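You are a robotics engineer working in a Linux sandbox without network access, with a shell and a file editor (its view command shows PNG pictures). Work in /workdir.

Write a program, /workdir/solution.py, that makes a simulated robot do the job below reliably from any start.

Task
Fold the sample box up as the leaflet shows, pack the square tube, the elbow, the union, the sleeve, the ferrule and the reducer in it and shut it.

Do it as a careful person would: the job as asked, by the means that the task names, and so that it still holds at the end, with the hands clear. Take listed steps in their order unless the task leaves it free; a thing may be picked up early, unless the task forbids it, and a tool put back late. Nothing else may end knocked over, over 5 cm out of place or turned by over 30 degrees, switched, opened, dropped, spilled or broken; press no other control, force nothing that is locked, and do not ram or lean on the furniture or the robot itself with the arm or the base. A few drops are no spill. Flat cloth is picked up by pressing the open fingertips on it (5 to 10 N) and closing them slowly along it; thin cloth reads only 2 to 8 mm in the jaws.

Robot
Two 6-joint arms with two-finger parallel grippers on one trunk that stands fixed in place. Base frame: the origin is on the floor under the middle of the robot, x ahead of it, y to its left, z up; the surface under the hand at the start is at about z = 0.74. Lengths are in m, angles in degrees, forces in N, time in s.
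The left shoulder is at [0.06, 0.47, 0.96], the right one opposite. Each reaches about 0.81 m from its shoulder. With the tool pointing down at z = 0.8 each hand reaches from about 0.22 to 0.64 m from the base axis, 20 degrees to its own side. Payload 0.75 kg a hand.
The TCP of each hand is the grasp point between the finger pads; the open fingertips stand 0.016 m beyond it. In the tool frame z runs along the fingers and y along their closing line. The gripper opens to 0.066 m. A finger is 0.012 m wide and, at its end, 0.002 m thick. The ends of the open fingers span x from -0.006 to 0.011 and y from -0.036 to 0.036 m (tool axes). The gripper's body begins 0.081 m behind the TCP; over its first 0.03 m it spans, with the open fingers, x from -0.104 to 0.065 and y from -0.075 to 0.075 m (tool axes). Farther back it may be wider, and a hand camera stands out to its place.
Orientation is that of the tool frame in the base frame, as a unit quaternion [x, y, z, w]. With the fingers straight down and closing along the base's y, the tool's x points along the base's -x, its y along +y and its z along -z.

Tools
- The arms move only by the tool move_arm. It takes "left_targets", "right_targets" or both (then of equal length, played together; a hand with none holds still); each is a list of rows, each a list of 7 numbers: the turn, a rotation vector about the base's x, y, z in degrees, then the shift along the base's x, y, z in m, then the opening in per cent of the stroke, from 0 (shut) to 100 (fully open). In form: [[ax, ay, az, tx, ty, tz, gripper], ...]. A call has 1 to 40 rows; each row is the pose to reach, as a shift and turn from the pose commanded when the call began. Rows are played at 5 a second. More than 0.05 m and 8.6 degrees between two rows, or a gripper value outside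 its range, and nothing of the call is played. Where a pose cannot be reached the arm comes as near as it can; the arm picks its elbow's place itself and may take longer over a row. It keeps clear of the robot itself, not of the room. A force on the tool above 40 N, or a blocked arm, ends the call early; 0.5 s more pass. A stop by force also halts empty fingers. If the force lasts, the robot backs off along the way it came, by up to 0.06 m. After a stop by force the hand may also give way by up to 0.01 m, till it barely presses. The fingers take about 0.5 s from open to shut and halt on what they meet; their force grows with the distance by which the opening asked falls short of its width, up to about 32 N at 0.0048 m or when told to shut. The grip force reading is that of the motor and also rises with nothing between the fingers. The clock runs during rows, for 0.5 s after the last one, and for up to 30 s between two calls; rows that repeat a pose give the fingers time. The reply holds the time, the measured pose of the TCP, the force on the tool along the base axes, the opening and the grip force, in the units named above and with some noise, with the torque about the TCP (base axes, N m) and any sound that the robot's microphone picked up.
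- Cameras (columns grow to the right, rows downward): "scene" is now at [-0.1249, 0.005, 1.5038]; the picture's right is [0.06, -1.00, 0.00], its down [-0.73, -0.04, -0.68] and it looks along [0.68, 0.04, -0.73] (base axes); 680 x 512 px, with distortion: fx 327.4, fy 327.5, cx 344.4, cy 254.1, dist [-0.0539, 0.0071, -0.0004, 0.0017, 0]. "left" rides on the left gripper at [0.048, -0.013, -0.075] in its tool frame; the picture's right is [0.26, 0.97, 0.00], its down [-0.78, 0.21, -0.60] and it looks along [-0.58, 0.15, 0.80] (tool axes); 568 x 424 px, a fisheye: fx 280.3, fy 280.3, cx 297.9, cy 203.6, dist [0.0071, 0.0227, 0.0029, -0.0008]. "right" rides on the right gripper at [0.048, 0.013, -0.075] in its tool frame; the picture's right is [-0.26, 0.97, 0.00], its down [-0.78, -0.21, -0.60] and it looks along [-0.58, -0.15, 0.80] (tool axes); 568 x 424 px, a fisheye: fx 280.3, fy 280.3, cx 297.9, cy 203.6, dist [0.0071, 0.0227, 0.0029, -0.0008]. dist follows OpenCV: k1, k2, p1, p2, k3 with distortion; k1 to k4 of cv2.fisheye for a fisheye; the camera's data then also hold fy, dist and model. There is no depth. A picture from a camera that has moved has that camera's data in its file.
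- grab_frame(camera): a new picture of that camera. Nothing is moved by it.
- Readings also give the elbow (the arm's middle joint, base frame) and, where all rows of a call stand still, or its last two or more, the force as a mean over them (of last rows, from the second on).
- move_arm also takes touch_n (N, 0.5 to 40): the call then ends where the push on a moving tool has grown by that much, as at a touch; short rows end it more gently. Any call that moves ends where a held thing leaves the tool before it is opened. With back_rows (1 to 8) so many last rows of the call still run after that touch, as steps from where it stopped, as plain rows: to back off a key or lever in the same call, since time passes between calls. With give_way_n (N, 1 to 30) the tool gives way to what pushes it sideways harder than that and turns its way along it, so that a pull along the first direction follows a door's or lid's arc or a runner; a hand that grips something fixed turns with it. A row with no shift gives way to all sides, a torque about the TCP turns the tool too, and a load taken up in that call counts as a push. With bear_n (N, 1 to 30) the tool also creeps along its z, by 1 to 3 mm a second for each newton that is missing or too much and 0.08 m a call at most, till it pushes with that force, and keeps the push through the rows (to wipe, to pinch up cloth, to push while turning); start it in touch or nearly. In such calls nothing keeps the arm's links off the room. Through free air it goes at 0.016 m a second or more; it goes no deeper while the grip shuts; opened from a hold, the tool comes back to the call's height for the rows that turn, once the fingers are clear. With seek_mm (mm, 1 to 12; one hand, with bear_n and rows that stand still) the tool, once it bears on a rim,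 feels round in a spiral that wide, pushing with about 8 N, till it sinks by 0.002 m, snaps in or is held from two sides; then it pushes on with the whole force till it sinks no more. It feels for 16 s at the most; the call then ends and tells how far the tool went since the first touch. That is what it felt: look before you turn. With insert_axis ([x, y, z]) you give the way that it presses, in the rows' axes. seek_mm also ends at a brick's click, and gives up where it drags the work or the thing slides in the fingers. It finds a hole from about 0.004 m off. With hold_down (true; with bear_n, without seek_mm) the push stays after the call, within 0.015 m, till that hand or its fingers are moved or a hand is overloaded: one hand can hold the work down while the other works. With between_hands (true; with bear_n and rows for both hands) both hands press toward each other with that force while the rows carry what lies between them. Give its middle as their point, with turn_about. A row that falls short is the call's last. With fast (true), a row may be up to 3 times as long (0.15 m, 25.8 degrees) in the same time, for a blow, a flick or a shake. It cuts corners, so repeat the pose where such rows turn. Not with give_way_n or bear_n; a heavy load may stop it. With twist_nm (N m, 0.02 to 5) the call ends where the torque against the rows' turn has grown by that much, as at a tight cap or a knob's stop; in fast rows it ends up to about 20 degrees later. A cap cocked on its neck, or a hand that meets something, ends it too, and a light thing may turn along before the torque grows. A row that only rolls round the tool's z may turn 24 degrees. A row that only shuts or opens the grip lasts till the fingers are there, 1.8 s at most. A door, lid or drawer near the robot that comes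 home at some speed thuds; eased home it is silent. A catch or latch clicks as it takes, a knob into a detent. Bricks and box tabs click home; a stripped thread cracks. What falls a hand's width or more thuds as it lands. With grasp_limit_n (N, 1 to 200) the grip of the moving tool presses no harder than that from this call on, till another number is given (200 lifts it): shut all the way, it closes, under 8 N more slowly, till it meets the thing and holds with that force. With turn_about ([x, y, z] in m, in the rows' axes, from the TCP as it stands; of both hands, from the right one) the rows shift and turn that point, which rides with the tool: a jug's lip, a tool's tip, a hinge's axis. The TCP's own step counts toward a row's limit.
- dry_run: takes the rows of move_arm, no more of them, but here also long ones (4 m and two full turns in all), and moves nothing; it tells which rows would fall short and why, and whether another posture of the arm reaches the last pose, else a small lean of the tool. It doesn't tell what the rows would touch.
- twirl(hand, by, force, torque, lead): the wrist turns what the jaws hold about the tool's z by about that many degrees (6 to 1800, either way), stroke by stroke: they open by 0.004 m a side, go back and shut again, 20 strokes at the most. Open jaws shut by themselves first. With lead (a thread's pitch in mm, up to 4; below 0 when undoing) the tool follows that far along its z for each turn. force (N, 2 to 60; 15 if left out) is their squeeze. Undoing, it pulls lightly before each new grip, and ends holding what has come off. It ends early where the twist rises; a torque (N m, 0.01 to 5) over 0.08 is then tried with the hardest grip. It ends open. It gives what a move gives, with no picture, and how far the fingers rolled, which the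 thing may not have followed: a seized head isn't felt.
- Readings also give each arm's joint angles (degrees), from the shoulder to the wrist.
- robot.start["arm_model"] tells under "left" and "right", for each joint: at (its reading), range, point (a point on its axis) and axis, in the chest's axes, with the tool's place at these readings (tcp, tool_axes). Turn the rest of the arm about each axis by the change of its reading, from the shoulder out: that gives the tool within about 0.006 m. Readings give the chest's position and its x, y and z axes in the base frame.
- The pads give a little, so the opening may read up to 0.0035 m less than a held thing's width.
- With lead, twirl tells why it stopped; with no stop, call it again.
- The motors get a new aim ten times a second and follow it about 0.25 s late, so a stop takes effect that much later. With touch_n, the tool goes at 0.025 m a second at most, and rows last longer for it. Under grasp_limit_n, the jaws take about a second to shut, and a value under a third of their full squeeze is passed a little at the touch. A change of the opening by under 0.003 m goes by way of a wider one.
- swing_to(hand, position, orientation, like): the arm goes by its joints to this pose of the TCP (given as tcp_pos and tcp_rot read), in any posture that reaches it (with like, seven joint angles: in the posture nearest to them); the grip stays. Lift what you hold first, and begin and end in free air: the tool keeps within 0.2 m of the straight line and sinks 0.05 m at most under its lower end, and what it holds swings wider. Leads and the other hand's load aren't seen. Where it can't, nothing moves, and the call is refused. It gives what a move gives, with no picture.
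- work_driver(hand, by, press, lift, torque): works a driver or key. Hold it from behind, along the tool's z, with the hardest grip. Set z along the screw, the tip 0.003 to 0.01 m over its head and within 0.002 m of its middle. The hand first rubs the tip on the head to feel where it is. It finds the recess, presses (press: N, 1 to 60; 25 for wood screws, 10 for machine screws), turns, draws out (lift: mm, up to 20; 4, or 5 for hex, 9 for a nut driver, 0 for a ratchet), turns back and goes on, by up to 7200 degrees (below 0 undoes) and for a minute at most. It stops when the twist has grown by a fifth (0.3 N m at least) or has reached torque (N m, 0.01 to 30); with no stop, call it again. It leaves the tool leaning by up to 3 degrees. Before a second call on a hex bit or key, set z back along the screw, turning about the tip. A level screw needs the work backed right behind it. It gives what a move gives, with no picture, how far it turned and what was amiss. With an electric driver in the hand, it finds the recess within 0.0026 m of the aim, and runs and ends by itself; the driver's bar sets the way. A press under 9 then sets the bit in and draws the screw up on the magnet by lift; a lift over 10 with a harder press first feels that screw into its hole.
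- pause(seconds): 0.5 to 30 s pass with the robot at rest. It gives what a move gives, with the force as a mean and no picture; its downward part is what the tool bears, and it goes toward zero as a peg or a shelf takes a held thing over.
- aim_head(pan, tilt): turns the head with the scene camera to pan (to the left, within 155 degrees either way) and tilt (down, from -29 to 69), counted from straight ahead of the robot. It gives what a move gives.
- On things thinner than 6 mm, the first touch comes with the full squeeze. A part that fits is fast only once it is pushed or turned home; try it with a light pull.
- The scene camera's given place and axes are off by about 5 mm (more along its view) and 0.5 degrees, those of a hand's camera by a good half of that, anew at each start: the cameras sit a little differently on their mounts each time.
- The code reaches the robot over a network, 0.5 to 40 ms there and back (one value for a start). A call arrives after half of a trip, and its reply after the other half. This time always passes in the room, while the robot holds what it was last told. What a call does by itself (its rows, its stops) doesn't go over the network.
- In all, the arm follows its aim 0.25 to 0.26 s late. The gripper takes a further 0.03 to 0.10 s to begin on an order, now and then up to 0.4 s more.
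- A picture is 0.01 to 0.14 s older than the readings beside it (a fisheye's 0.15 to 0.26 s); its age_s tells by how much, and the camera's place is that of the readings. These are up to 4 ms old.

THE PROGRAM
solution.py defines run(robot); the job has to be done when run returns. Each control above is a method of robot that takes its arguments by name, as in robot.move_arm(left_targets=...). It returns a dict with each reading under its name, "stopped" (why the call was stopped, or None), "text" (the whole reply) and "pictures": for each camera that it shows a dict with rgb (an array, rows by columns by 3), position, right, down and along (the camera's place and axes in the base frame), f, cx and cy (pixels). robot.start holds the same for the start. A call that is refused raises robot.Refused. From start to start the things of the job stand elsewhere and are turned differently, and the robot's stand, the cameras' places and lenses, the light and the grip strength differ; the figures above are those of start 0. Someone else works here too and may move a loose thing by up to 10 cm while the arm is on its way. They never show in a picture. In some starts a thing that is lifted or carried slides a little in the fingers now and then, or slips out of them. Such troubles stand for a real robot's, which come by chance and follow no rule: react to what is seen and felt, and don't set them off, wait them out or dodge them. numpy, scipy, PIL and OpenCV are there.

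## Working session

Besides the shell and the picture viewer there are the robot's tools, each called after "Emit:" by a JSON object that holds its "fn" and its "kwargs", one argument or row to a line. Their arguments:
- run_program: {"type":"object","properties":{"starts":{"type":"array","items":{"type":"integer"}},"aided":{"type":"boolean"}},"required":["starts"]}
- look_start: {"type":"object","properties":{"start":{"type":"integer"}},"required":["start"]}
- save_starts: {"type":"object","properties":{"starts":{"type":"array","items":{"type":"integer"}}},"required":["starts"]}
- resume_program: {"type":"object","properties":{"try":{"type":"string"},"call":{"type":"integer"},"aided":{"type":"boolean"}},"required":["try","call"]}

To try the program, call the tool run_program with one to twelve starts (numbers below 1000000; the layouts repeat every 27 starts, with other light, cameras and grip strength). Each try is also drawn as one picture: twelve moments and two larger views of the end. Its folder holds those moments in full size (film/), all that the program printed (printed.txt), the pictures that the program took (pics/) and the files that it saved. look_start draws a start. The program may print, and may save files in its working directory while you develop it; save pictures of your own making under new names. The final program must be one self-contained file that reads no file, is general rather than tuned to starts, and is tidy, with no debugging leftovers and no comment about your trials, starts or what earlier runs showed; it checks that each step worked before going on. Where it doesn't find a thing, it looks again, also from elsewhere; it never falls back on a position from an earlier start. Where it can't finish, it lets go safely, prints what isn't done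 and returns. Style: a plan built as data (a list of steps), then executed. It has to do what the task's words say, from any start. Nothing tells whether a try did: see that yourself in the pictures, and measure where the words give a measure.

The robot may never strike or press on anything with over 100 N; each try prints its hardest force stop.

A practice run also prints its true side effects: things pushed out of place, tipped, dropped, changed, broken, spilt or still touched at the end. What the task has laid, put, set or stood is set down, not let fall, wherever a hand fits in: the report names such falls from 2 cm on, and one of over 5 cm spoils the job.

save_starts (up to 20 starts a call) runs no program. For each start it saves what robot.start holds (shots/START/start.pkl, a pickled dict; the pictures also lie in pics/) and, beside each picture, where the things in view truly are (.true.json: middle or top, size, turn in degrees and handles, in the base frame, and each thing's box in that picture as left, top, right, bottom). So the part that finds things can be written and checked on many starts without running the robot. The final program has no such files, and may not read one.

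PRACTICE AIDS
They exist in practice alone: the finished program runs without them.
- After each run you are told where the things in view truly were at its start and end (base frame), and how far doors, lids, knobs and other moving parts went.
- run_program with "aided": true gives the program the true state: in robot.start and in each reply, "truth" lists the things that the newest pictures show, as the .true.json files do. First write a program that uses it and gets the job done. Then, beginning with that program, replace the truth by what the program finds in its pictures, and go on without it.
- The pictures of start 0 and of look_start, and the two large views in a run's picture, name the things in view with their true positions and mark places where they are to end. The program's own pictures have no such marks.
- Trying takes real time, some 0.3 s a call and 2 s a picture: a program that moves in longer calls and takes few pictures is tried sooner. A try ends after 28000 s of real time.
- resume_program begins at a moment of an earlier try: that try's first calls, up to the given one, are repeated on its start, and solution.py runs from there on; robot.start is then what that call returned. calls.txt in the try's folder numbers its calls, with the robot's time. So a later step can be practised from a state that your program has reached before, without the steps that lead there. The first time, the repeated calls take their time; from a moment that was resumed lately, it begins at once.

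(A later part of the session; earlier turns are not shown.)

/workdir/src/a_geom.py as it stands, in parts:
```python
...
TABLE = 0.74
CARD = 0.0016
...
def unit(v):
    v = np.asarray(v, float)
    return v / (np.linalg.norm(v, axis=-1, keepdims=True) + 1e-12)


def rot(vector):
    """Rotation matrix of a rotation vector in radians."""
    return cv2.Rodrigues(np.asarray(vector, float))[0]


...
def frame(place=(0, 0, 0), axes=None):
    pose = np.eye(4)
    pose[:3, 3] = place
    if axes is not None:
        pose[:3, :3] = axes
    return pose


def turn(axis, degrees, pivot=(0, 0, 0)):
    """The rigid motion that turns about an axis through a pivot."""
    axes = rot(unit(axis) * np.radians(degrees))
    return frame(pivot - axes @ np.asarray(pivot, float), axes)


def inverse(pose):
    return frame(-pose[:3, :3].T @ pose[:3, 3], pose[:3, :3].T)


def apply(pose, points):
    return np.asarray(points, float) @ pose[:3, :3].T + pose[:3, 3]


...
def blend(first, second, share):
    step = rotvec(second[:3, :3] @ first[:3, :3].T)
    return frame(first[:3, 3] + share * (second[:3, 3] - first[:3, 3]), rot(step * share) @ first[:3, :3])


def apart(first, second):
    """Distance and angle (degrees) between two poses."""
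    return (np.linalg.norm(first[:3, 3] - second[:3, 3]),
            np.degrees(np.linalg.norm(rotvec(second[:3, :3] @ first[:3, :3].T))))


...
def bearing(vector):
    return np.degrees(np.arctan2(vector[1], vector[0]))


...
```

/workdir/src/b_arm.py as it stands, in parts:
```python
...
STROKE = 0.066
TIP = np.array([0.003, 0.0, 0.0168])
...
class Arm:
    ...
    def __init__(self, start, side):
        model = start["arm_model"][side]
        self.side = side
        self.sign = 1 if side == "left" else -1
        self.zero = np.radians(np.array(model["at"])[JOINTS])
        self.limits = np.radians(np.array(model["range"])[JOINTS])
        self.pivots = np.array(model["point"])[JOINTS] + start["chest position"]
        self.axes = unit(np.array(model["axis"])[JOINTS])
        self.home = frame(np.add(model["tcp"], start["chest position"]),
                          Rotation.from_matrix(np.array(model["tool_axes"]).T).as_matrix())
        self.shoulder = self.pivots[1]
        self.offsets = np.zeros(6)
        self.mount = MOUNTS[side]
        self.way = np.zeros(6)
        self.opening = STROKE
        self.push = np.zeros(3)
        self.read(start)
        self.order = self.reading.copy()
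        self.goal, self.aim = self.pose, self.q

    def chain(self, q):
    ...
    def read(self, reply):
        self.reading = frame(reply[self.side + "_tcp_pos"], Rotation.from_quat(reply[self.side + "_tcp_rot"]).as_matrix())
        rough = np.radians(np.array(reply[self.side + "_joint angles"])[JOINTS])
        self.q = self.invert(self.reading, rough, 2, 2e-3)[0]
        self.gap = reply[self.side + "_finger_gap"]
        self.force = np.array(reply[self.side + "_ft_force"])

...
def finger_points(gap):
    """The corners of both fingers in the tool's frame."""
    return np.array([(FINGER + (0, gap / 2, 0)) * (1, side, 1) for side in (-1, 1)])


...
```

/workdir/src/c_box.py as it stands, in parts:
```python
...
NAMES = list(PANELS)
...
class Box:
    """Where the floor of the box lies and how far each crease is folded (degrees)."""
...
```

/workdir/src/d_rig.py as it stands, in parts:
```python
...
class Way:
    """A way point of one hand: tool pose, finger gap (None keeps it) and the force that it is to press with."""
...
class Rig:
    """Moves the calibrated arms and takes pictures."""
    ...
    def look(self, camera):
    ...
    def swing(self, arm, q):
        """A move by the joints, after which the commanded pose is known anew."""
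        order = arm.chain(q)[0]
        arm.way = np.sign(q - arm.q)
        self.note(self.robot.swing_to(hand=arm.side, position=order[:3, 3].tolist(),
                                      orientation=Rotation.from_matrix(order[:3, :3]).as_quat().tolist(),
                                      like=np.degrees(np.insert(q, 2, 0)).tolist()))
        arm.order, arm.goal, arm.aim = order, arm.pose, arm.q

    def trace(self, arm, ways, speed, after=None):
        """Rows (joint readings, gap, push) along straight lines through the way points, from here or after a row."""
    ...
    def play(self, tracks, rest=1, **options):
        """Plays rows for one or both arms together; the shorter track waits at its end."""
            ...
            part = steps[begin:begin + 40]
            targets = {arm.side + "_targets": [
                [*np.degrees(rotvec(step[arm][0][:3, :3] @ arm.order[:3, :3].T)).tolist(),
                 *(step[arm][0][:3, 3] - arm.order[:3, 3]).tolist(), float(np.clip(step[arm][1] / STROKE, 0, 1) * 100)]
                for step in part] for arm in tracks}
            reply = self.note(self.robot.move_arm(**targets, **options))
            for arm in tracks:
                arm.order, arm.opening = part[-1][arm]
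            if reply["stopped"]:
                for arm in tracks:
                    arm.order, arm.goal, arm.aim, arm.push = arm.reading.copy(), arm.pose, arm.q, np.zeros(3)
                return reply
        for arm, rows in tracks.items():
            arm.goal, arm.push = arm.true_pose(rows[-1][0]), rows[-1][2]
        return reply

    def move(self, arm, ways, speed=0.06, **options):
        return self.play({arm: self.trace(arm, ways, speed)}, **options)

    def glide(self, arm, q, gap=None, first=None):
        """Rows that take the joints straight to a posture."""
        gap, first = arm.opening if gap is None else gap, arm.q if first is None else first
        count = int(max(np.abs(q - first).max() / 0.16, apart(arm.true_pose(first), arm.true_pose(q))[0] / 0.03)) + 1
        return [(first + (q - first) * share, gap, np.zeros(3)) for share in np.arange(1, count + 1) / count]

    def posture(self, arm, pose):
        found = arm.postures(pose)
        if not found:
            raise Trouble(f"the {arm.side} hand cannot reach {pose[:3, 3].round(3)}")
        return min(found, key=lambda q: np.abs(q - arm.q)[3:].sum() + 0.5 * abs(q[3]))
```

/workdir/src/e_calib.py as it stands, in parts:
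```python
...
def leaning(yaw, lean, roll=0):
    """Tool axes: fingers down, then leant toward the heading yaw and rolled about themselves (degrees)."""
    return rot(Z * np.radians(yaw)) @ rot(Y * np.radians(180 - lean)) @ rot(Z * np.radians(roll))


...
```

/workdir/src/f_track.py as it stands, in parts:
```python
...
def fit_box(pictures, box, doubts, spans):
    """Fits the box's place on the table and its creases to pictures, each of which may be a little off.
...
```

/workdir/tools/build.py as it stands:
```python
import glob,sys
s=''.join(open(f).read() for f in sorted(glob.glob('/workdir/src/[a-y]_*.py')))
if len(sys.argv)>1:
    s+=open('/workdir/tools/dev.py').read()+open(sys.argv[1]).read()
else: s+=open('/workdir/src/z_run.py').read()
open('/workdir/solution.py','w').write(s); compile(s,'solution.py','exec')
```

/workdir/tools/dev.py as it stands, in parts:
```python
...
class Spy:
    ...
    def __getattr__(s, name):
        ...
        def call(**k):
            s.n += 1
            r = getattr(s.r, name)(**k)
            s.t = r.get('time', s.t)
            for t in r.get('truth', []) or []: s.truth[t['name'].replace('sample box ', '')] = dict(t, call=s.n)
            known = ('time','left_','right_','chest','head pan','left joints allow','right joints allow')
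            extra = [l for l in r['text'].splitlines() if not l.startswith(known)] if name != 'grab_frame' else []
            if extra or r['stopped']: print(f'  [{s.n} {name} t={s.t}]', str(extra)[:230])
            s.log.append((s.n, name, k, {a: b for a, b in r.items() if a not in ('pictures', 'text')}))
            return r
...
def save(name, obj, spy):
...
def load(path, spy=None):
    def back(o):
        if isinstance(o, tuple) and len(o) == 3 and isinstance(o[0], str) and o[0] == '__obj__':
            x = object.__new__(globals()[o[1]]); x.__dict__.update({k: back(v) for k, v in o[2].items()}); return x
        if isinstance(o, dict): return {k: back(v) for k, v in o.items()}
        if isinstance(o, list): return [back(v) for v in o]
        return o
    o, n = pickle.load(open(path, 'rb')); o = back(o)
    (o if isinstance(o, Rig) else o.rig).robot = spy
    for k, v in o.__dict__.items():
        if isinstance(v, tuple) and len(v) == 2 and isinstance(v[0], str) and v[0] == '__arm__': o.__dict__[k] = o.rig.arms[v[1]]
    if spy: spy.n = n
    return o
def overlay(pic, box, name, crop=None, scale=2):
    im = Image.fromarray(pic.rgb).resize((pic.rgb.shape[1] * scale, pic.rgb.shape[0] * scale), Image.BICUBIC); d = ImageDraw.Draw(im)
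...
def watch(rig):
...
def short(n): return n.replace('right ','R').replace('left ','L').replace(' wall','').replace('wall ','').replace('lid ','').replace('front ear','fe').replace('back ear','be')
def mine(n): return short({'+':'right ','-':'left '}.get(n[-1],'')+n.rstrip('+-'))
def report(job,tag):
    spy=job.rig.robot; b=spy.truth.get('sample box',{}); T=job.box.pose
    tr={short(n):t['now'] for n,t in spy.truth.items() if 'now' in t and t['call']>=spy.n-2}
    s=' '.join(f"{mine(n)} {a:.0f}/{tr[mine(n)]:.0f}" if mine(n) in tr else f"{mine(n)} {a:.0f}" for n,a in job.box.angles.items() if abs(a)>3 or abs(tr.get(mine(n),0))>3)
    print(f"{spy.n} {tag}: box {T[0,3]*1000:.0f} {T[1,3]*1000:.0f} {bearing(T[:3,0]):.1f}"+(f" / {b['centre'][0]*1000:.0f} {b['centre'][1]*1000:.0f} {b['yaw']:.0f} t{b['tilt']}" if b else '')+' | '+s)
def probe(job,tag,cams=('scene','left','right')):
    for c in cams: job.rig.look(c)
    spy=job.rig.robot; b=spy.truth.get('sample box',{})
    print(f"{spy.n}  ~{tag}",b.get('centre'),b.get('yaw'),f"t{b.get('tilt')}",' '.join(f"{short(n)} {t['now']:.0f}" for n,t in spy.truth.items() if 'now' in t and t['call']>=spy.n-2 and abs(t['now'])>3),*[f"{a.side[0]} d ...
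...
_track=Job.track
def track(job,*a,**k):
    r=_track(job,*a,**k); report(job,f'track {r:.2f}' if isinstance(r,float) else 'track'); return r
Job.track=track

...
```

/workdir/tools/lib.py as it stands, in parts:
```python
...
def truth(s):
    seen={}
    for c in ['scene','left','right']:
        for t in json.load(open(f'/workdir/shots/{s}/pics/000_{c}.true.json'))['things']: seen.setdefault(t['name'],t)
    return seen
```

Emit:
{"fn": "resume_program", "kwargs": {
  "try": "runs/021_start12",
  "call": 32,
  "aided": true
}}

```text
start 12: the program ran to its end; ended at 137 s after 126 calls; force stops 0; side effects: sample box is still touched; picture: runs/022_start12/film.png
truly, at the start (base frame, m): sample box middle [0.409, 0.037, 0.741], turned -180.0 degrees; square tube middle [0.642, 0.426, 0.75], turned 44.0 degrees; sample box inside top [0.409, 0.036, 0.742], turned -180.0 degrees; elbow middle [0.422, 0.386, 0.752], turned -74.0 degrees; union middle [0.674, 0.343, 0.755], turned -92.0 degrees; sleeve middle [0.631, -0.371, 0.75], turned 3.0 degrees; ferrule middle [0.408, -0.326, 0.751], turned -142.0 degrees; reducer middle [0.309, -0.344, 0.755], turned -159.0 degrees; sample box inner wall middle [0.408, 0.198, 0.741], turned to -0.0 degrees (shut 90.0, open 0.0); sample box wall top middle [0.408, 0.169, 0.741], turned to -0.0 degrees (shut 90.0, open 0.0); sample box front wall middle [0.408, 0.139, 0.741], turned to -0.0 degrees (shut 90.0, open 0.0); sample box right lid wing middle [0.292, -0.167, 0.741], turned to 0.0 degrees (shut 90.0, open 0.0); sample box right front ear middle [0.281, 0.138, 0.741], turned to -0.0 degrees (shut 90.0, open 0.0); sample box right back ear middle [0.282, -0.064, 0.741], turned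 to 0.0 degrees (shut 90.0, open 0.0); sample box lid middle [0.41, -0.162, 0.741], turned to 0.0 degrees (shut 90.0, open 0.0); sample box back wall middle [0.41, -0.064, 0.741], turned to -0.0 degrees (shut 90.0, open 0.0)
truly, at the end (base frame, m): sample box middle [0.351, 0.137, 0.741], turned -180.0 degrees; square tube middle [0.642, 0.426, 0.75], turned 44.0 degrees; sample box inside top [0.351, 0.135, 0.742], turned -180.0 degrees; elbow middle [0.422, 0.386, 0.752], turned -74.0 degrees; union middle [0.674, 0.343, 0.755], turned -92.0 degrees; sleeve middle [0.631, -0.371, 0.75], turned 3.0 degrees; ferrule middle [0.408, -0.326, 0.751], turned -142.0 degrees; reducer middle [0.309, -0.344, 0.755], turned -159.0 degrees; sample box left side middle [0.479, 0.137, 0.742], turned to -0.8 degrees (shut 90.0, open 0.0); sample box right side middle [0.223, 0.136, 0.74], turned to 0.1 degrees (shut 90.0, open 0.0); sample box left front ear middle [0.479, 0.238, 0.742], turned to -0.0 degrees (shut 90.0, open 0.0); sample box front wall middle [0.351, 0.238, 0.741], turned to 0.1 degrees (shut 90.0, open 0.0); sample box right front ear middle [0.223, 0.238, 0.74], turned to -0.0 degrees (shut 90.0, open 0.0); sample box back wall middle [0.351, 0.035, 0.741], turned to 0.2 degrees (shut 90.0, open 0.0); sample box right back ear middle [0.224, 0.035, 0.74], turned to 0.0 degrees (shut 90.0, open 0.0); sample box wall top middle [0.351, 0.268, 0.742], turned to -0.0 degrees (shut 90.0, open 0.0)
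truly, parts that move: sample box inner wall turns from 90 (shut) to 0 (open) degrees: -0 at the start, -0 to -0 on the way, 0 at the end; sample box wall top turns from 90 (shut) to 0 (open) degrees: -0 at the start, -0 to -0 on the way, -0 at the end; sample box front wall turns from 90 (shut) to 0 (open) degrees: -0 at the start, -0 to 0.1 on the way, 0.1 at the end; sample box right lid wing turns from 90 (shut) to 0 (open) degrees: 0 at the start, 0 to 0 on the way, 0 at the end; sample box right front ear turns from 90 (shut) to 0 (open) degrees: -0 at the start, -0 to -0 on the way, -0 at the end; sample box right back ear turns from 90 (shut) to 0 (open) degrees: 0 at the start, 0 to 0.1 on the way, 0 at the end; sample box lid turns from 90 (shut) to 0 (open) degrees: 0 at the start, 0 to 0 on the way, 0 at the end; sample box back wall turns from 90 (shut) to 0 (open) degrees: -0 at the start, -0 to 0.2 on the way, 0.2 at the end
36 track 0.82: box 364 132 178.8 / 366 130 178 t0 | 
== saved pinned after call 36 t=36.0
(0, 9, 4, 4) -4.3,0,-0.7 <-0.1> | -4.0,1,1.6 <2.3> | -5.3,0,9.3 <9.8> [0.363, 0.131] 179.0
(0, 9, 4, 2) -2.5,-1,-0.1 <-0.7> | -1.9,1,4.3 <-0.6> | -3.3,1,10.6 <-0.6> [0.362, 0.132] 179.0
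(0, 9, 4, 7) -6.8,-1,-0.6 <0.7> | -6.8,1,3.5 <5.3> | -8.1,1,11.1 <13.3> [0.357, 0.133] 179.0
(0, 4, 4, 4) -2.3,-2,-1.0 <-0.9> | -6.5,5,3.2 <0.2> | -10.3,4,8.4 <0.2> [0.355, 0.134] 179.0
(0, 18, 4, 4) -1.3,-0,-0.6 <0.3> | -1.4,0,3.8 <4.3> | -3.0,-0,12.3 <13.3> [0.355, 0.134] 179.0
(5, 9, 4, 4) -1.4,-3,-0.5 <-1.4> | -7.0,4,2.6 <-0.9> | -10.5,3,7.7 <-0.9> [0.354, 0.135] 180.0
(-5, 9, 4, 4) -3.5,-2,-0.3 <-0.9> | -2.8,-1,3.7 <4.1> | -4.5,-0,13.5 <14.2> [0.352, 0.136] 180.0
(10, 9, 4, 4) -1.5,-2,-0.6 <-1.6> | -6.8,3,3.5 <0.1> | -10.0,4,9.2 <0.1> [0.352, 0.136] 180.0
(-12, 9, 4, 4) -2.6,1,-0.5 <-0.1> | -7.9,6,5.6 <1.3> | -12.0,6,9.7 <1.3> [0.351, 0.136] -180.0
(25, 9, 4, 2) -1.6,-4,0.9 <2.1> | -1.1,-3,4.0 <4.0> | -1.7,-3,9.5 <10.0> [0.351, 0.136] -180.0
(25, 4, 4, 4) -1.2,-3,-0.2 <-0.5> | -1.0,-3,3.4 <2.9> | -2.3,-2,11.8 <11.7> [0.351, 0.137] -180.0
(0, 28) the left hand cannot reach [0.5 0.2 0.8]
```

```bash
cd /workdir; grep -h -i "reach\|as far as\|stopped" runs/*/printed.txt | cut -c1-260 | sort | uniq | head -8
python3 - <<'EOF'
import re
s=open('src/d_rig.py').read()
s=s.replace("""        arm.order, arm.goal, arm.aim = order, arm.pose, arm.q
""","""        arm.order, arm.goal, arm.aim, arm.push, arm.lost = order, arm.pose, arm.q, np.zeros(3), False
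""")
s=s.replace("""            if reply["stopped"]:
                for arm in tracks:
                    arm.order, arm.goal, arm.aim, arm.push = arm.reading.copy(), arm.pose, arm.q, np.zeros(3)
                return reply
""","""            if reply["stopped"] or "out of reach" in reply["text"]:
                for arm in tracks:
                    arm.order, arm.goal, arm.aim, arm.push, arm.lost = arm.reading.copy(), arm.pose, arm.q, np.zeros(3), True
                return reply
""")
open('src/d_rig.py','w').write(s)
s=open('src/b_arm.py').read()
s=s.replace("""        self.goal, self.aim = self.pose, self.q
""","""        self.goal, self.aim, self.lost = self.pose, self.q, False
""")
open('src/b_arm.py','w').write(s)
EOF
cat > src/g_job.py <<'EOF'


# ---------------------------------------------------------------- hand poses

def springs_to(angle):
    """Where a crease comes to rest that was folded this far."""
    return 0.6 * max(angle - 15, 0)


def jaws(arm, place, closing, tilt=0.0, lean=0.0):
    """Tool axes with the jaws closing along a level direction, the hand tilted out that way and leant toward its arm."""
    ahead = np.cross(Z, closing)
    ahead = ahead * np.sign(ahead @ (place - arm.shoulder))
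    return rot(np.cross(Z, closing) * np.radians(tilt)) @ leaning(bearing(ahead), lean)


def least_lean(arm, place):
    """How far the hand has to lean to reach a place on the table with some room to spare."""
    return np.degrees(np.arcsin(np.clip((np.linalg.norm((place - arm.shoulder)[:2]) - 0.55) / 0.2, 0, 1)))


def fingertip_at(point, axes, side, gap):
    """The tool pose that puts the lower corner of one fingertip, the one toward side (None for both), on a point."""
    finger = 0 if side is None else np.sign(axes[:, 1] @ side)
    corner = TIP + X * 0.005 * np.clip(-8 * axes[2, 0], -1, 1) + Y * finger * gap / 2
    return frame(point - axes @ corner, axes)


def raised(pose, height):
    return frame(Z * height) @ pose


# ---------------------------------------------------------------- the job

class Job:
    """The folding and packing. Places on the box are given as u (away from the robot), v (toward the lid) and height."""

    def __init__(self, robot):
        self.rig = Rig(robot)
        self.box = self.flip = self.front = self.rear = None

    def at(self, u, v, z=0.0):
        return apply(self.box.pose, (self.flip * u, v, z))

    def toward(self, u, v, z=0.0):
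        return self.box.pose[:3, :3] @ (self.flip * u, v, z)

    def named(self, panel, u):
        return panel + "-+"[self.flip * u > 0]

    def route(self, arm, pose, gap, height):
        """Rows that go up, across and down to a pose, with the fingertips at least this high over the table on the way."""
        rig = self.rig

        def lifted(pose, gap):
            return raised(pose, max(TABLE + height - apply(pose, finger_points(gap))[..., 2].min(), 0))

        if arm.lost:
            rig.move(arm, [Way(raised(lifted(arm.goal, arm.opening), 0.02))], 0.1)
            rig.swing(arm, arm.q)
        rows = rig.trace(arm, [Way(lifted(arm.goal, arm.opening))], 0.12)
        rows += rig.glide(arm, rig.posture(arm, lifted(pose, gap)), gap, rows[-1][0])
        return rows + rig.trace(arm, [Way(pose, gap)], 0.12, rows[-1])

    def travel(self, arm, pose, gap, height=0.09):
        self.rig.play({arm: self.route(arm, pose, gap, height)})

    def stand_by(self, *arms, height=0.09):
        """Takes hands back to where their cameras overlook the box."""
        tracks = {}
        for arm in arms:
            v = -0.16 if arm is self.front else 0.2
            place = self.at(-0.05, v, 0.15)
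            tracks[arm] = self.route(arm, frame(place, leaning(bearing(self.at(0, 0) - place) - 15 * arm.sign, 5)), STROKE, height)
        self.rig.play(tracks, rest=2)

    def track(self, doubts=(), cameras=("scene", "left", "right"), spans=(24, 16, 10, 6, 3, 2)):
        pictures = [self.rig.look(camera) for camera in cameras]
        self.box, share = fit_box(pictures, self.box, dict.fromkeys(NAMES[1:], 2.0) | dict(doubts), spans)
        return share

    def press(self, arm, u, v, gap=STROKE, lean=35, force=14):
        """Holds the card down with both fingertips."""
        place = self.at(u, v, CARD / 2)
        pose = fingertip_at(place, jaws(arm, place, self.toward(1, 0), 0, lean), None, gap)
        self.travel(arm, raised(pose, 0.012), gap)
        self.rig.move(arm, [Way(pose), Way(pose, push=-Z * force)], 0.03)

    def slide(self, x, y):
        """Slides the box under both hands till it lies square, with the middle of its floor at x and y toward its front."""
        target = frame((x, y * self.front.sign, self.box.pose[2, 3])) @ turn(Z, 90 - 90 * self.flip)

        def touch(arm, spot, pose):
            place = apply(pose, spot)
            return fingertip_at(place, leaning(bearing(place - arm.shoulder), max(least_lean(arm, place), 10)), None, 0)

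        def awkward(arm, spot):
            places = [apply(pose, spot) for pose in (self.box.pose, target)]
            return (sum(max(least_lean(arm, place) - 20, 0) / 100 + 8 * max(0.31 - place[0], 0) for place in places)
                    + abs(spot[0]) - abs(spot[1]))

        spots = {arm: min((np.array([u, v, CARD / 2]) for u in (-0.07, -0.035, 0, 0.035, 0.07) for v in along),
                          key=lambda spot: awkward(arm, spot))
                 for arm, along in ((self.front, (-0.11, -0.16)), (self.rear, (0.1, 0.16)))}
        self.rig.play({arm: self.route(arm, raised(touch(arm, spot, self.box.pose), 0.012), 0, 0.09) for arm, spot in spots.items()})
        self.rig.play({arm: self.rig.trace(arm, [Way(touch(arm, spot, self.box.pose), push=-Z * 5)], 0.03) for arm, spot in spots.items()})
        distance, angle = apart(self.box.pose, target)
        count = int(max(distance / 0.01, angle / 2.5)) + 1
        tracks = {}
        for arm, spot in spots.items():
            drag = 2.5 * unit(apply(target, spot) - apply(self.box.pose, spot)) - Z * 5
            ways = [Way(touch(arm, spot, blend(self.box.pose, target, step / count)), push=drag) for step in range(count + 1)]
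            tracks[arm] = self.rig.trace(arm, ways + [Way(ways[-1].pose, push=-Z * 5), Way(ways[-1].pose)], 0.2)
        self.rig.play(tracks)
        self.box.pose = target
        self.stand_by(self.front, self.rear)
        self.track()

    def swing_up(self, arm, hinge, out, width, angle, force=0.0, lean=0.0, back=True):
        """Lifts a flat panel by its edge with the inside of one finger and folds it over to the angle."""
        def way(degrees, radius, press=0.0, down=0.0):
            along = out * np.cos(np.radians(degrees)) + Z * np.sin(np.radians(degrees))
            behind = out * np.sin(np.radians(degrees)) - Z * np.cos(np.radians(degrees))
            axes = jaws(arm, hinge, out, 14, np.interp(degrees, (30, 100), (0, lean)))
            gap = np.interp(degrees, (95, 135), (STROKE, 0.025))
            return Way(fingertip_at(hinge + along * radius + behind * CARD / 2, axes, out, gap), gap, -along * press - Z * down)

        inner = width - 0.013
        self.travel(arm, raised(way(0, width + 0.007).pose, 0.01), STROKE)
        self.rig.move(arm, [way(0, width + 0.007, 0, 4)], 0.025, rest=0)
        self.rig.move(arm, [way(0, width, 5, 4), way(0, width, 7.5, 4), way(0, width, 5), way(4, width, 5), way(11, width, 5)], 0.015, rest=0)
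        self.probe("lifted")
        ways = [way(20, width - 0.001, 4), way(32, width - 0.002, 3), way(45, width - 0.005, 2), way(60, inner)]
        ways += [way(a, inner) for a in np.linspace(75, angle, int((angle - 75) / 15) + 2)]
        self.rig.move(arm, ways + [way(angle, inner, 0, force)], 0.035, rest=2)
        self.probe("folded")
        if back:
            self.rig.move(arm, [way(a, inner) for a in np.linspace(angle, 70, 6)], 0.06)

    def fold_side(self, u):
        name, ears = self.named("side", u), [self.named(ear, u) for ear in ("front ear", "back ear")]
        self.press(self.rear, -0.045 * u, -0.005, 0.045)
        self.swing_up(self.front, self.at(0.101 * u, -0.052), self.toward(u, 0), 0.0543, 162, 12, 20)
        self.box.angles |= {name: 85} | dict.fromkeys(ears, -30)
        self.stand_by(self.front)
        self.track({name: 10} | dict.fromkeys(ears, 15))

    def fold_ear(self, u, v):
        """Sweeps an ear round with one finger and creases it against its side wall between both."""
        arm, name = self.front if v < 0 else self.rear, self.named("front ear" if v < 0 else "back ear", u)
        axes, height = jaws(arm, self.at(0, 0), self.toward(1, 0), 0, 22), 0.03
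        wall = 0.101 + height * np.cos(np.radians(self.box.angles[self.named("side", u)]))

        def way(degrees, gap=None):
            cos, sin = np.cos(np.radians(degrees)), np.sin(np.radians(degrees))
            clear = np.interp(degrees, (0, 90, 130), (0.012, 0.004, 0.002))
            across = wall - 0.034 * sin + clear * cos
            gap = gap or max(wall + 0.008 - across, 0.006)
            return Way(fingertip_at(self.at(u * across, v * (0.0722 + 0.034 * cos + clear * sin), height), axes, self.toward(-u, 0), gap), gap)

        first = min(self.box.angles[name], 60) - 22
        self.travel(arm, way(first).pose, way(first).gap)
        squeeze = fingertip_at(self.at(u * (wall + CARD / 2), v * 0.04, height), axes, self.toward(u, 0), 0.008)
        self.rig.move(arm, [way(a) for a in np.linspace(first, 150, 11)[1:]] + [Way(squeeze, 0.008)], 0.05, rest=3)
        self.probe("squeezed")
        self.rig.move(arm, [way(a) for a in (150, 125, 100, 75)], 0.06)
        self.box.angles[name] = 90
        self.stand_by(arm)
        self.track({name: 10, self.named("side", u): 5})
EOF
python3 - <<'EOF'
s=open('/workdir/tools/dev.py').read()
s=s.replace("""def track(job,*a,**k):
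    r=_track(job,*a,**k); report(job,f'track {r:.2f}' if isinstance(r,float) else 'track'); return r
""","""VIEWS=[]
def track(job,doubts=(),cameras=('scene','left','right'),spans=(24,16,10,6,3,2)):
    spy=job.rig.robot; pics=[job.rig.look(c) for c in cameras]; guess=Box(job.box.pose,job.box.angles)
    tr={short(n):t['now'] for n,t in spy.truth.items() if 'now' in t and t['call']>spy.n-len(cameras)}
    job.box.angles|={n:tr[mine(n)] for n in job.box.angles if mine(n) in tr}
    job.box,r=fit_box(pics,job.box,dict.fromkeys(NAMES[1:],2.0)|dict(doubts),spans)
    VIEWS.append(dict(files=[f'{spy.n-len(cameras)+1+i:03d}_{c}.png' for i,c in enumerate(cameras)],poses=[p.pose for p in pics],guess=(guess.pose,guess.angles),fit=(job.box.pose,dict(job.box.angles)),truth={n:tr[mine(n)] for n in job.box.angles if mine(n) in tr},doubts=dict(doubts),hands=[(a.pose,a.gap) for a in job.rig.arms.values()]))
    pickle.dump(VIEWS,open('views.pkl','wb')); report(job,f'track {r:.2f}'); return r
""")
s=s.replace("    if spy: spy.n = n\n","    if spy: spy.n = n\n    for a in (o if isinstance(o, Rig) else o.rig).arms.values(): a.__dict__.setdefault('lost',False); a.__dict__.setdefault('aim',a.q)\n")
open('/workdir/tools/dev.py','w').write(s)
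EOF
cat > exp/e5.py <<'EOF'
def run(robot):
    spy=Spy(robot); rig=load('/workdir/runs/008_start12/cal.pkl',spy); watch(rig)
    job=object.__new__(Job); job.rig=rig; job.box=Box(rig.blank); job.flip=-1; job.front,job.rear=rig.arms['left'],rig.arms['right']
    job.slide(.355,.095); job.fold_side(1); save('a',job,spy)
    job.slide(.42,.03); job.fold_side(-1); save('b',job,spy)
    job.press(job.rear,0,.04)
    job.fold_ear(1,-1); job.fold_ear(-1,-1); save('c',job,spy)
    job.stand_by(job.rear); job.press(job.front,0,-.035,.02)
    job.fold_ear(1,1); job.fold_ear(-1,1); save('d',job,spy)
EOF
python3 tools/build.py exp/e5.py
```

```text
  [32 move_arm t=44.7] stopped in row 7 (right hand): the force on the tool passed its limit at 45 N (the readings are from after the stop); the commanded pose is now the measured one ['stops so far: 1, the hardest at 45 N', 'stopped in row 7 (right hand): the
  [35 move_arm t=46.0] stopped in row 4 (right hand): the force on the tool passed its limit at 43 N (the readings are from after the stop); the commanded pose is now the measured one ['stops so far: 2, the hardest at 45 N', 'stopped in row 4 (right hand): the
  [38 move_arm t=47.3] stopped in row 4 (right hand): the force on the tool passed its limit at 40 N (the readings are from after the stop); the commanded pose is now the measured one ['stops so far: 3, the hardest at 45 N', 'stopped in row 4 (right hand): the
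  [41 move_arm t=48.6] stopped in row 4 (right hand): the force on the tool passed its limit at 41 N (the readings are from after the stop); the commanded pose is now the measured one ['stops so far: 4, the hardest at 45 N', 'stopped in row 4 (right hand): the
  [44 move_arm t=49.9] stopped in row 4 (right hand): the force on the tool passed its limit at 41 N (the readings are from after the stop); the commanded pose is now the measured one ['stops so far: 5, the hardest at 45 N', 'stopped in row 4 (right hand): the
  [61 move_arm t=74.9] ["left hand out of reach, approached as far as the arm can: row 14 (row 14: the arm would meet the robot's body; short by 0.017 m and 0.0 degrees)"]
  [62 move_arm t=75.6] ["left hand out of reach, approached as far as the arm can: row 1 (row 1: the arm would meet the robot's body; short by 0.005 m and 0.0 degrees)"]
  [64 move_arm t=35.1] None ["left hand out of reach, approached as far as the arm can: row 6 (row 6: the arm would meet the robot's body; short by 0.012 m and 2.0 degrees)"]
```

Emit:
{"fn": "resume_program", "kwargs": {
  "try": "runs/008_start12",
  "call": 25,
  "aided": true
}}

```text
start 12: the program crashed; ended at 140 s after 75 calls; force stops 0; side effects: sample box is still touched; picture: runs/023_start12/film.png
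truly, at the start (base frame, m): sample box middle [0.409, 0.037, 0.741], turned -180.0 degrees; square tube middle [0.642, 0.426, 0.75], turned 44.0 degrees; sample box inside top [0.409, 0.036, 0.742], turned -180.0 degrees; elbow middle [0.422, 0.386, 0.752], turned -74.0 degrees; union middle [0.674, 0.343, 0.755], turned -92.0 degrees; sleeve middle [0.631, -0.371, 0.75], turned 3.0 degrees; ferrule middle [0.408, -0.326, 0.751], turned -142.0 degrees; reducer middle [0.309, -0.344, 0.755], turned -159.0 degrees; sample box inner wall middle [0.408, 0.198, 0.741], turned to -0.0 degrees (shut 90.0, open 0.0); sample box wall top middle [0.408, 0.169, 0.741], turned to -0.0 degrees (shut 90.0, open 0.0); sample box front wall middle [0.408, 0.139, 0.741], turned to -0.0 degrees (shut 90.0, open 0.0); sample box right lid wing middle [0.292, -0.167, 0.741], turned to 0.0 degrees (shut 90.0, open 0.0); sample box right front ear middle [0.281, 0.138, 0.741], turned to -0.0 degrees (shut 90.0, open 0.0); sample box right back ear middle [0.282, -0.064, 0.741], turned to 0.0 degrees (shut 90.0, open 0.0); sample box lid middle [0.41, -0.162, 0.741], turned to 0.0 degrees (shut 90.0, open 0.0); sample box back wall middle [0.41, -0.064, 0.741], turned to -0.0 degrees (shut 90.0, open 0.0)
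truly, at the end (base frame, m): sample box middle [0.399, 0.017, 0.741], turned -178.0 degrees; square tube middle [0.642, 0.426, 0.75], turned 44.0 degrees; sample box inside top [0.399, 0.016, 0.742], turned -178.0 degrees; elbow middle [0.422, 0.386, 0.752], turned -74.0 degrees; union middle [0.674, 0.343, 0.755], turned -92.0 degrees; sleeve middle [0.631, -0.371, 0.75], turned 3.0 degrees; ferrule middle [0.408, -0.326, 0.751], turned -142.0 degrees; reducer middle [0.309, -0.344, 0.755], turned -159.0 degrees; sample box front wall middle [0.396, 0.119, 0.741], turned to 0.0 degrees (shut 90.0, open 0.0); sample box wall top middle [0.395, 0.148, 0.741], turned to -0.1 degrees (shut 90.0, open 0.0); sample box inner wall middle [0.394, 0.177, 0.741], turned to 0.1 degrees (shut 90.0, open 0.0); sample box left side middle [0.527, 0.021, 0.741], turned to 0.8 degrees (shut 90.0, open 0.0); sample box left front ear middle [0.523, 0.123, 0.741], turned to 0.3 degrees (shut 90.0, open 0.0); sample box right side middle [0.271, 0.013, 0.741], turned to 0.2 degrees (shut 90.0, open 0.0); sample box right front ear middle [0.268, 0.114, 0.741], turned to 0.3 degrees (shut 90.0, open 0.0); sample box back wall middle [0.402, -0.085, 0.741], turned to 0.0 degrees (shut 90.0, open 0.0)
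truly, parts that move: sample box inner wall turns from 90 (shut) to 0 (open) degrees: -0 at the start, -0 to 0.1 on the way, 0.1 at the end; sample box wall top turns from 90 (shut) to 0 (open) degrees: -0 at the start, -0.1 to -0 on the way, -0.1 at the end; sample box front wall turns from 90 (shut) to 0 (open) degrees: -0 at the start, -0 to 0.3 on the way, 0 at the end; sample box right lid wing turns from 90 (shut) to 0 (open) degrees: 0 at the start, 0 to 0.2 on the way, 0.2 at the end; sample box right front ear turns from 90 (shut) to 0 (open) degrees: -0 at the start, -0 to 0.3 on the way, 0.3 at the end; sample box right back ear turns from 90 (shut) to 0 (open) degrees: 0 at the start, 0 to 0.1 on the way, 0.1 at the end; sample box lid turns from 90 (shut) to 0 (open) degrees: 0 at the start, -0.1 to 0 on the way, -0 at the end; sample box back wall turns from 90 (shut) to 0 (open) degrees: -0 at the start, -0 to 0.1 on the way, 0 at the end
67, 0.085, 0.741] -179.0 t0  l d[-4, 10, -13] F[2, -1, 8] g25 r d[-4, -3, 1] F[3, 8, 18] g45
49 track 0.84: box 365 87 -178.2 / 367 85 -179 t0 | 
== saved a after call 49 t=60.3
56 track 0.93: box 406 37 -178.3 / 407 35 -179 t0 | 
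   ! 59 left ['plate 0.008'] ['fold_side', 'swing_up', 'travel']
  [59 move_arm t=83.3] ["left hand out of reach, approached as far as the arm can: row 11 (row 11: the arm would meet the robot's body; short by 0.009 m and 0.0 degrees)"]
   ! 60 left ['plate 0.007'] ['fold_side', 'swing_up', 'move']
  [60 move_arm t=84.0] ["left hand out of reach, approached as far as the arm can: row 1 (row 1: the arm would meet the robot's body; short by 0.004 m and 0.0 degrees)"]
   ! 61 left ['plate 0.011'] ['fold_side', 'swing_up', 'move']
64  ~lifted [0.406, 0.031, 0.741] -179.0 t0  l d[11, 1, 4] F[0, -1, -7] g66 r d[-1, -4, 1] F[8, 11, 18] g44
68  ~folded [0.406, 0.031, 0.741] -179.0 t0  l d[-9, 9, -13] F[2, -4, 5] g24 r d[-1, -4, 1] F[5, 10, 17] g44
75 track 0.87: box 404 33 -178.3 / 406 31 -179 t0 | 
== saved b after call 75 t=100.7
82  ~squeezed [0.402, 0.023, 0.741] -179.0 t0  l d[0, 2, 0] F[-16, 11, 3] g7 r d[-1, -4, 0] F[2, 6, 17] g66
87 track 0.85: box 401 26 -178.1 / 402 23 -179 t0 | Lfe 84
92  ~squeezed [0.402, 0.023, 0.741] -179.0 t0  l d[-1, 0, 0] F[-4, 8, 4] g8 r d[-2, -5, 0] F[1, 5, 17] g66
97 track 0.82: box 401 25 -178.0 / 402 23 -179 t0 | Rfe 92 Lfe 84
== saved c after call 97 t=132.0
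Traceback (most recent call last):
  File "solution.py", line 992, in run
    job.fold_ear(1,1); job.fold_ear(-1,1); save('d',job,spy)
    ~~~~~~~~~~~~^^^^^
  File "solution.py", line 870, in fold_ear
    self.travel(arm, way(first).pose, way(first).gap)
    ~~~~~~~~~~~^^^^^^^^^^^^^^^^^^^^^^^^^^^^^^^^^^^^^^
  File "solution.py", line 774, in travel
    self.rig.play({arm: self.route(arm, pose, gap, height)})
                        ~~~~~~~~~~^^^^^^^^^^^^^^^^^^^^^^^^
  File "solution.py", line 770, in route
    rows += rig.glide(arm, rig.posture(arm, lifted(pose, gap)), gap, rows[-1][0])
                           ~~~~~~~~~~~^^^^^^^^^^^^^^^^^^^^^^^^
  File "solution.py", line 624, in posture
    raise Trouble(f"the {arm.side} hand cannot reach {pose[:3, 3].round(3)}")
<run_path>.Trouble: the right hand cannot reach [ 0.6 -0.1  0.8]
```

```bash
cd /workdir; head -8 runs/023_start12/printed.txt; ls runs/023_start12/pics | tr '\n' ' '; cat tools/mont.py; cd runs/023_start12/pics; python3 /workdir/tools/mont.py /tmp/m.png 2 640 043_left.png 044_right.png 047_left.png 042_scene.png 2>&1 | tail -1
```

```text
32 track 0.94: box 369 87 -179.5 / 370 85 180 t0 | 
40  ~lifted [0.367, 0.085, 0.741] -179.0 t0  l d[-13, -6, -2] F[10, -6, -7] g66 r d[-4, -3, 1] F[4, 8, 19] g45
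44  ~folded [0.367, 0.085, 0.741] -179.0 t0  l d[-4, 10, -13] F[2, -1, 8] g25 r d[-4, -3, 1] F[3, 8, 18] g45
49 track 0.84: box 365 87 -178.2 / 367 85 -179 t0 | 
== saved a after call 49 t=60.3
56 track 0.93: box 406 37 -178.3 / 407 35 -179 t0 | 
   ! 59 left ['plate 0.008'] ['fold_side', 'swing_up', 'travel']
  [59 move_arm t=83.3] ["left hand out of reach, approached as far as the arm can: row 11 (row 11: the arm would meet the robot's body; short by 0.009 m and 0.0 degrees)"]
030_right.json 030_right.png 036_scene.json 036_scene.png 037_left.json 037_left.png 038_right.json 038_right.png 046_scene.json 046_scene.png 047_left.json 047_left.png 048_right.json 048_right.png 051_scene.json 051_scene.png 052_left.json 052_left.png 053_right.json 053_right.png 057_scene.json 057_scene.png 058_left.json 058_left.png 059_right.json 059_right.png 066_scene.json 066_scene.png 067_left.json 067_left.png 068_right.json 068_right.png 076_scene.json 076_scene.png 077_left.json 077_left.png 078_right.json 078_right.png 081_scene.json 081_scene.png 082_left.json 082_left.png 083_right.json 083_right.png 089_scene.json 089_scene.png 090_left.json 090_left.png 091_right.json 091_right.png 098_scene.json 098_scene.png 099_left.json 099_left.png 100_right.json 100_right.png 103_scene.json 103_scene.png 104_left.json 104_left.png 105_right.json 105_right.png 109_scene.json 109_scene.png 110_left.json 110_left.png 111_right.json 111_right.png 114_scene.json 114_scene.png 115_left.json 115_left.png 116_right.json 116_right.png import sys,glob,os
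from PIL import Image,ImageDraw
def mont(files,out,cols=3,w=568,rot=True):
    ims=[]
    for f in files:
        im=Image.open(f).convert('RGB')
        if rot and ('left' in os.path.basename(f) or 'right' in os.path.basename(f)): im=im.rotate(180)
        im=im.resize((w,int(w*im.height/im.width)),Image.LANCZOS)
        ImageDraw.Draw(im).text((4,4),os.path.basename(f),fill=(255,255,0))
        ims.append(im)
    h=max(i.height for i in ims)
    W=Image.new('RGB',(w*cols,h*((len(ims)+cols-1)//cols)))
    for i,im in enumerate(ims): W.paste(im,((i%cols)*w,(i//cols)*h))
    W.save(out)
if __name__=='__main__':
    mont(sys.argv[4:],sys.argv[1],int(sys.argv[2]),int(sys.argv[3]))
FileNotFoundError: [Errno 2] No such file or directory: '043_left.png'
```

```bash
cd /workdir; python3 - <<'EOF'
s=open('src/g_job.py').read()
s=s.replace("""        self.rig.play(tracks)
        self.box.pose = target
""","""        self.rig.play(tracks)
        self.probe("slid", ("scene",))
        self.box.pose = target
""")
open('src/g_job.py','w').write(s)
EOF
cat > exp/trial.py <<'EOF'
def trials(job,arm,name,edge,out,recipes):
    rig=job.rig; spy=rig.robot
    for rc in recipes:
        k=dict(lean=0,tilt=12,down=4,inw=5,hard=0,rise=.015,dv=0)|rc
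        o=job.toward(*out); axes=jaws(arm,job.at(*edge),o,k['tilt'],k['lean']); p=job.at(*edge,-CARD/2)
        def P(du,z): return fingertip_at(p+o*du+Z*z,axes,o,STROKE)
        def rel(): e=apply(arm.pose@inverse(P(0,0)),p)-p; return f'{e@o*1000:.1f},{e[2]*1000:.1f}'
        try:
            job.travel(arm,P(.005,.008),STROKE,0.012)
            rig.move(arm,[Way(P(.005,0),push=-Z*k['down'])],.03); s=rel()
            f=.6*k['down']+k['inw']
            rig.move(arm,[Way(P(0,0),push=-Z*k['down']-o*f)],.01,rest=2); s+=' '+rel()
            if k['hard']: rig.move(arm,[Way(P(0,0),push=-Z*k['hard']-o*f)],.01,rest=2); s+=' '+rel()
            rig.move(arm,[Way(P(0,0),push=-o*k['inw']),Way(P(-.001,.01),push=-o*k['inw']+Z)],k['rise']); s+=' '+rel()
            sc=rig.look('scene'); a=spy.truth[name]['now']
            print(' '.join(f'{x}{y}' for x,y in rc.items()),'|',s,'|',a)
            rig.move(arm,[Way(P(.012,.012))],.05)
            job.box,_=fit_box([rig.look(arm.side)],job.box,dict.fromkeys(NAMES[1:],.5),(10,6,3,2))
        except Trouble as e: print(rc,e)
EOF
cat exp/trial.py > exp/e7.py; cat >> exp/e7.py <<'EOF'
def run(robot):
    spy=Spy(robot); rig=load('/workdir/runs/008_start12/cal.pkl',spy)
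    job=object.__new__(Job); job.rig=rig; job.box=Box(rig.blank); job.flip=-1; job.front,job.rear=rig.arms['left'],rig.arms['right']
    job.slide(.465,.06); job.press(job.rear,0.02,0.0,.045,force=16); job.track(); save('a',job,spy)
    D=dict
    trials(job,job.front,'right side',(-.1553,-.04),(-1,0),[D(),D(tilt=5),D(tilt=22),D(tilt=32),D(inw=3),D(inw=8),D(down=8),D(down=2),D(hard=14),D(rise=.05),D(rise=.005),D(lean=10),D(lean=-10),D(lean=10,hard=14),D(lean=20,hard=14),D(lean=20),D(lean=20,inw=3),D(lean=20,tilt=22),D(lean=4),D(lean=-4),D()])
EOF
python3 tools/build.py exp/e7.py
```

```text
(no output)
```

Emit:
{"fn": "resume_program", "kwargs": {
  "try": "runs/008_start12",
  "call": 25,
  "aided": true
}}

```text
start 12: the program ran to its end; ended at 207 s after 165 calls; force stops 1, the hardest at 40 N; side effects: sample box is still touched; picture: runs/024_start12/film.png
truly, at the start (base frame, m): sample box middle [0.409, 0.037, 0.741], turned -180.0 degrees; square tube middle [0.642, 0.426, 0.75], turned 44.0 degrees; sample box inside top [0.409, 0.036, 0.742], turned -180.0 degrees; elbow middle [0.422, 0.386, 0.752], turned -74.0 degrees; union middle [0.674, 0.343, 0.755], turned -92.0 degrees; sleeve middle [0.631, -0.371, 0.75], turned 3.0 degrees; ferrule middle [0.408, -0.326, 0.751], turned -142.0 degrees; reducer middle [0.309, -0.344, 0.755], turned -159.0 degrees; sample box inner wall middle [0.408, 0.198, 0.741], turned to -0.0 degrees (shut 90.0, open 0.0); sample box wall top middle [0.408, 0.169, 0.741], turned to -0.0 degrees (shut 90.0, open 0.0); sample box front wall middle [0.408, 0.139, 0.741], turned to -0.0 degrees (shut 90.0, open 0.0); sample box right lid wing middle [0.292, -0.167, 0.741], turned to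 0.0 degrees (shut 90.0, open 0.0); sample box right front ear middle [0.281, 0.138, 0.741], turned to -0.0 degrees (shut 90.0, open 0.0); sample box right back ear middle [0.282, -0.064, 0.741], turned to 0.0 degrees (shut 90.0, open 0.0); sample box lid middle [0.41, -0.162, 0.741], turned to 0.0 degrees (shut 90.0, open 0.0); sample box back wall middle [0.41, -0.064, 0.741], turned to -0.0 degrees (shut 90.0, open 0.0)
truly, at the end (base frame, m): sample box middle [0.449, 0.048, 0.741], turned 179.0 degrees; square tube middle [0.642, 0.426, 0.75], turned 44.0 degrees; sample box inside top [0.449, 0.047, 0.742], turned 179.0 degrees; elbow middle [0.422, 0.386, 0.752], turned -74.0 degrees; union middle [0.674, 0.343, 0.755], turned -92.0 degrees; sleeve middle [0.631, -0.371, 0.75], turned 3.0 degrees; ferrule middle [0.408, -0.326, 0.751], turned -142.0 degrees; reducer middle [0.309, -0.344, 0.755], turned -159.0 degrees; sample box right side middle [0.321, 0.05, 0.741], turned to 0.0 degrees (shut 90.0, open 0.0); sample box right front ear middle [0.323, 0.151, 0.741], turned to 0.0 degrees (shut 90.0, open 0.0); sample box back wall middle [0.448, -0.054, 0.741], turned to 0.0 degrees (shut 90.0, open 0.0); sample box front wall middle [0.451, 0.15, 0.741], turned to 0.0 degrees (shut 90.0, open 0.0); sample box left side middle [0.578, 0.046, 0.741], turned to 0.0 degrees (shut 90.0, open 0.0); sample box wall top middle [0.451, 0.179, 0.741], turned to -0.1 degrees (shut 90.0, open 0.0); sample box right back ear middle [0.32, -0.051, 0.741], turned to 0.0 degrees (shut 90.0, open 0.0); sample box left back ear middle [0.576, -0.055, 0.741], turned to 0.1 degrees (shut 90.0, open 0.0)
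truly, parts that move: sample box inner wall turns from 90 (shut) to 0 (open) degrees: -0 at the start, -0 to 0.1 on the way, 0.1 at the end; sample box wall top turns from 90 (shut) to 0 (open) degrees: -0 at the start, -0.1 to -0 on the way, -0.1 at the end; sample box front wall turns from 90 (shut) to 0 (open) degrees: -0 at the start, -0.1 to -0 on the way, 0 at the end; sample box right lid wing turns from 90 (shut) to 0 (open) degrees: 0 at the start, 0 to 0.1 on the way, 0.1 at the end; sample box right front ear turns from 90 (shut) to 0 (open) degrees: -0 at the start, -0 to 0.1 on the way, 0 at the end; sample box right back ear turns from 90 (shut) to 0 (open) degrees: 0 at the start, 0 to 0.1 on the way, 0 at the end; sample box lid turns from 90 (shut) to 0 (open) degrees: 0 at the start, 0 to 0.1 on the way, 0 at the end; sample box back wall turns from 90 (shut) to 0 (open) degrees: -0 at the start, -0 to 0.1 on the way, 0 at the end
40 N']
  [144 move_arm t=157.6] ['stops so far: 1, the hardest at 40 N']
  [145 move_arm t=159.6] ['stops so far: 1, the hardest at 40 N']
lean20 hard14 | 6.6,-4.0 4.2,-4.6 4.9,-8.3 4.5,-4.3 | 0.0
  [147 move_arm t=160.8] ['stops so far: 1, the hardest at 40 N']
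  [149 move_arm t=162.3] ['stops so far: 1, the hardest at 40 N']
  [150 move_arm t=163.5] ['stops so far: 1, the hardest at 40 N']
  [151 move_arm t=165.0] ['stops so far: 1, the hardest at 40 N']
  [152 move_arm t=166.8] ['stops so far: 1, the hardest at 40 N']
lean20 | 7.4,-4.7 3.7,-4.4 4.0,-2.9 | 0.0
  [154 move_arm t=168.1] ['stops so far: 1, the hardest at 40 N']
  [156 move_arm t=169.7] ['stops so far: 1, the hardest at 40 N']
  [157 move_arm t=170.8] ['stops so far: 1, the hardest at 40 N']
  [158 move_arm t=172.4] ['stops so far: 1, the hardest at 40 N']
  [159 move_arm t=174.1] ['stops so far: 1, the hardest at 40 N']
lean20 inw3 | 6.8,-5.1 4.4,-5.1 4.3,-0.5 | 0.0
  [161 move_arm t=175.4] ['stops so far: 1, the hardest at 40 N']
  [163 move_arm t=178.1] ['stops so far: 1, the hardest at 40 N']
  [164 move_arm t=179.2] ['stops so far: 1, the hardest at 40 N']
  [165 move_arm t=180.8] ['stops so far: 1, the hardest at 40 N']
  [166 move_arm t=182.5] ['stops so far: 1, the hardest at 40 N']
lean20 tilt22 | 7.7,-5.8 3.4,-5.7 3.5,-3.9 | 0.0
  [168 move_arm t=183.8] ['stops so far: 1, the hardest at 40 N']
  [170 move_arm t=186.1] ['stops so far: 1, the hardest at 40 N']
  [171 move_arm t=187.3] ['stops so far: 1, the hardest at 40 N']
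  [172 move_arm t=188.8] ['stops so far: 1, the hardest at 40 N']
  [173 move_arm t=190.6] ['stops so far: 1, the hardest at 40 N']
lean4 | 6.4,-3.3 4.1,-4.0 4.4,-2.3 | 0.0
  [175 move_arm t=191.8] ['stops so far: 1, the hardest at 40 N']
  [177 move_arm t=193.6] ['stops so far: 1, the hardest at 40 N']
  [178 move_arm t=194.7] ['stops so far: 1, the hardest at 40 N']
  [179 move_arm t=196.2] ['stops so far: 1, the hardest at 40 N']
  [180 move_arm t=198.0] ['stops so far: 1, the hardest at 40 N']
lean-4 | 8.2,-4.0 4.0,-4.2 4.0,-1.1 | 0.0
  [182 move_arm t=199.2] ['stops so far: 1, the hardest at 40 N']
  [184 move_arm t=200.8] ['stops so far: 1, the hardest at 40 N']
  [185 move_arm t=202.1] ['stops so far: 1, the hardest at 40 N']
  [186 move_arm t=203.6] ['stops so far: 1, the hardest at 40 N']
  [187 move_arm t=205.4] ['stops so far: 1, the hardest at 40 N']
 | 8.6,-5.2 3.9,-5.0 4.2,-2.1 | 0.0
  [189 move_arm t=206.6] ['stops so far: 1, the hardest at 40 N']
```

```bash
cd /workdir; grep -v "\['stops so far: 1, the hardest at 40 N'\]" runs/024_start12/printed.txt | cut -c1-300; sed -i "s/known = ('time',/known = ('stops so far','time',/" tools/dev.py
```

```text
29  ~slid [0.45, 0.051, 0.741] 179.0 t0  l d[0, -1, 2] F[3, 0, -6] g0 r d[1, 1, 3] F[1, 0, -5] g0
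33 track 0.95: box 449 54 179.8 / 450 51 179 t0 | 
38 track 0.90: box 448 53 179.9 / 449 50 179 t0 | 
== saved a after call 38 t=39.7
 | 8.7,-3.6 5.0,-3.8 5.2,-1.7 | 0.1
tilt5 | 7.3,-3.8 4.0,-4.0 4.1,-1.8 | 0.1
tilt22 | 8.5,-4.6 3.7,-4.8 3.8,-1.9 | 0.1
tilt32 | 8.1,-6.0 2.3,-5.1 2.3,-2.6 | 0.1
inw3 | 6.4,-4.2 2.7,-4.3 -9.7,12.6 | 0.1
  [76 move_arm t=83.5] ['stops so far: 1, the hardest at 40 N', 'stopped in row 5 (left hand): the force on the tool passed its limit at 40 N (the readings are from after the stop); the commanded pose is now the measured one']
inw8 | 7.5,-4.4 4.0,-4.9 3.4,-2.2 | 0.1
down8 | 9.6,-8.3 3.3,-8.5 3.3,-5.1 | 0.1
down2 | 6.2,-1.8 3.0,-2.8 -15.0,13.7 | 0.1
hard14 | 7.3,-3.2 3.3,-4.0 3.5,-7.5 3.3,-3.2 | 0.1
rise0.05 | 7.8,-4.3 2.9,-5.5 3.2,-2.8 | 0.1
rise0.005 | 7.2,-4.0 3.5,-4.1 3.7,-1.5 | 0.1
lean10 | 7.7,-4.4 3.7,-4.2 3.7,-1.7 | 0.1
lean-10 | 7.9,-3.4 3.5,-4.3 3.7,-2.0 | 0.0
lean10 hard14 | 7.8,-4.0 3.1,-3.4 3.3,-6.5 3.1,-4.1 | 0.0
lean20 hard14 | 6.6,-4.0 4.2,-4.6 4.9,-8.3 4.5,-4.3 | 0.0
lean20 | 7.4,-4.7 3.7,-4.4 4.0,-2.9 | 0.0
lean20 inw3 | 6.8,-5.1 4.4,-5.1 4.3,-0.5 | 0.0
lean20 tilt22 | 7.7,-5.8 3.4,-5.7 3.5,-3.9 | 0.0
lean4 | 6.4,-3.3 4.1,-4.0 4.4,-2.3 | 0.0
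lean-4 | 8.2,-4.0 4.0,-4.2 4.0,-1.1 | 0.0
 | 8.6,-5.2 3.9,-5.0 4.2,-2.1 | 0.0
```

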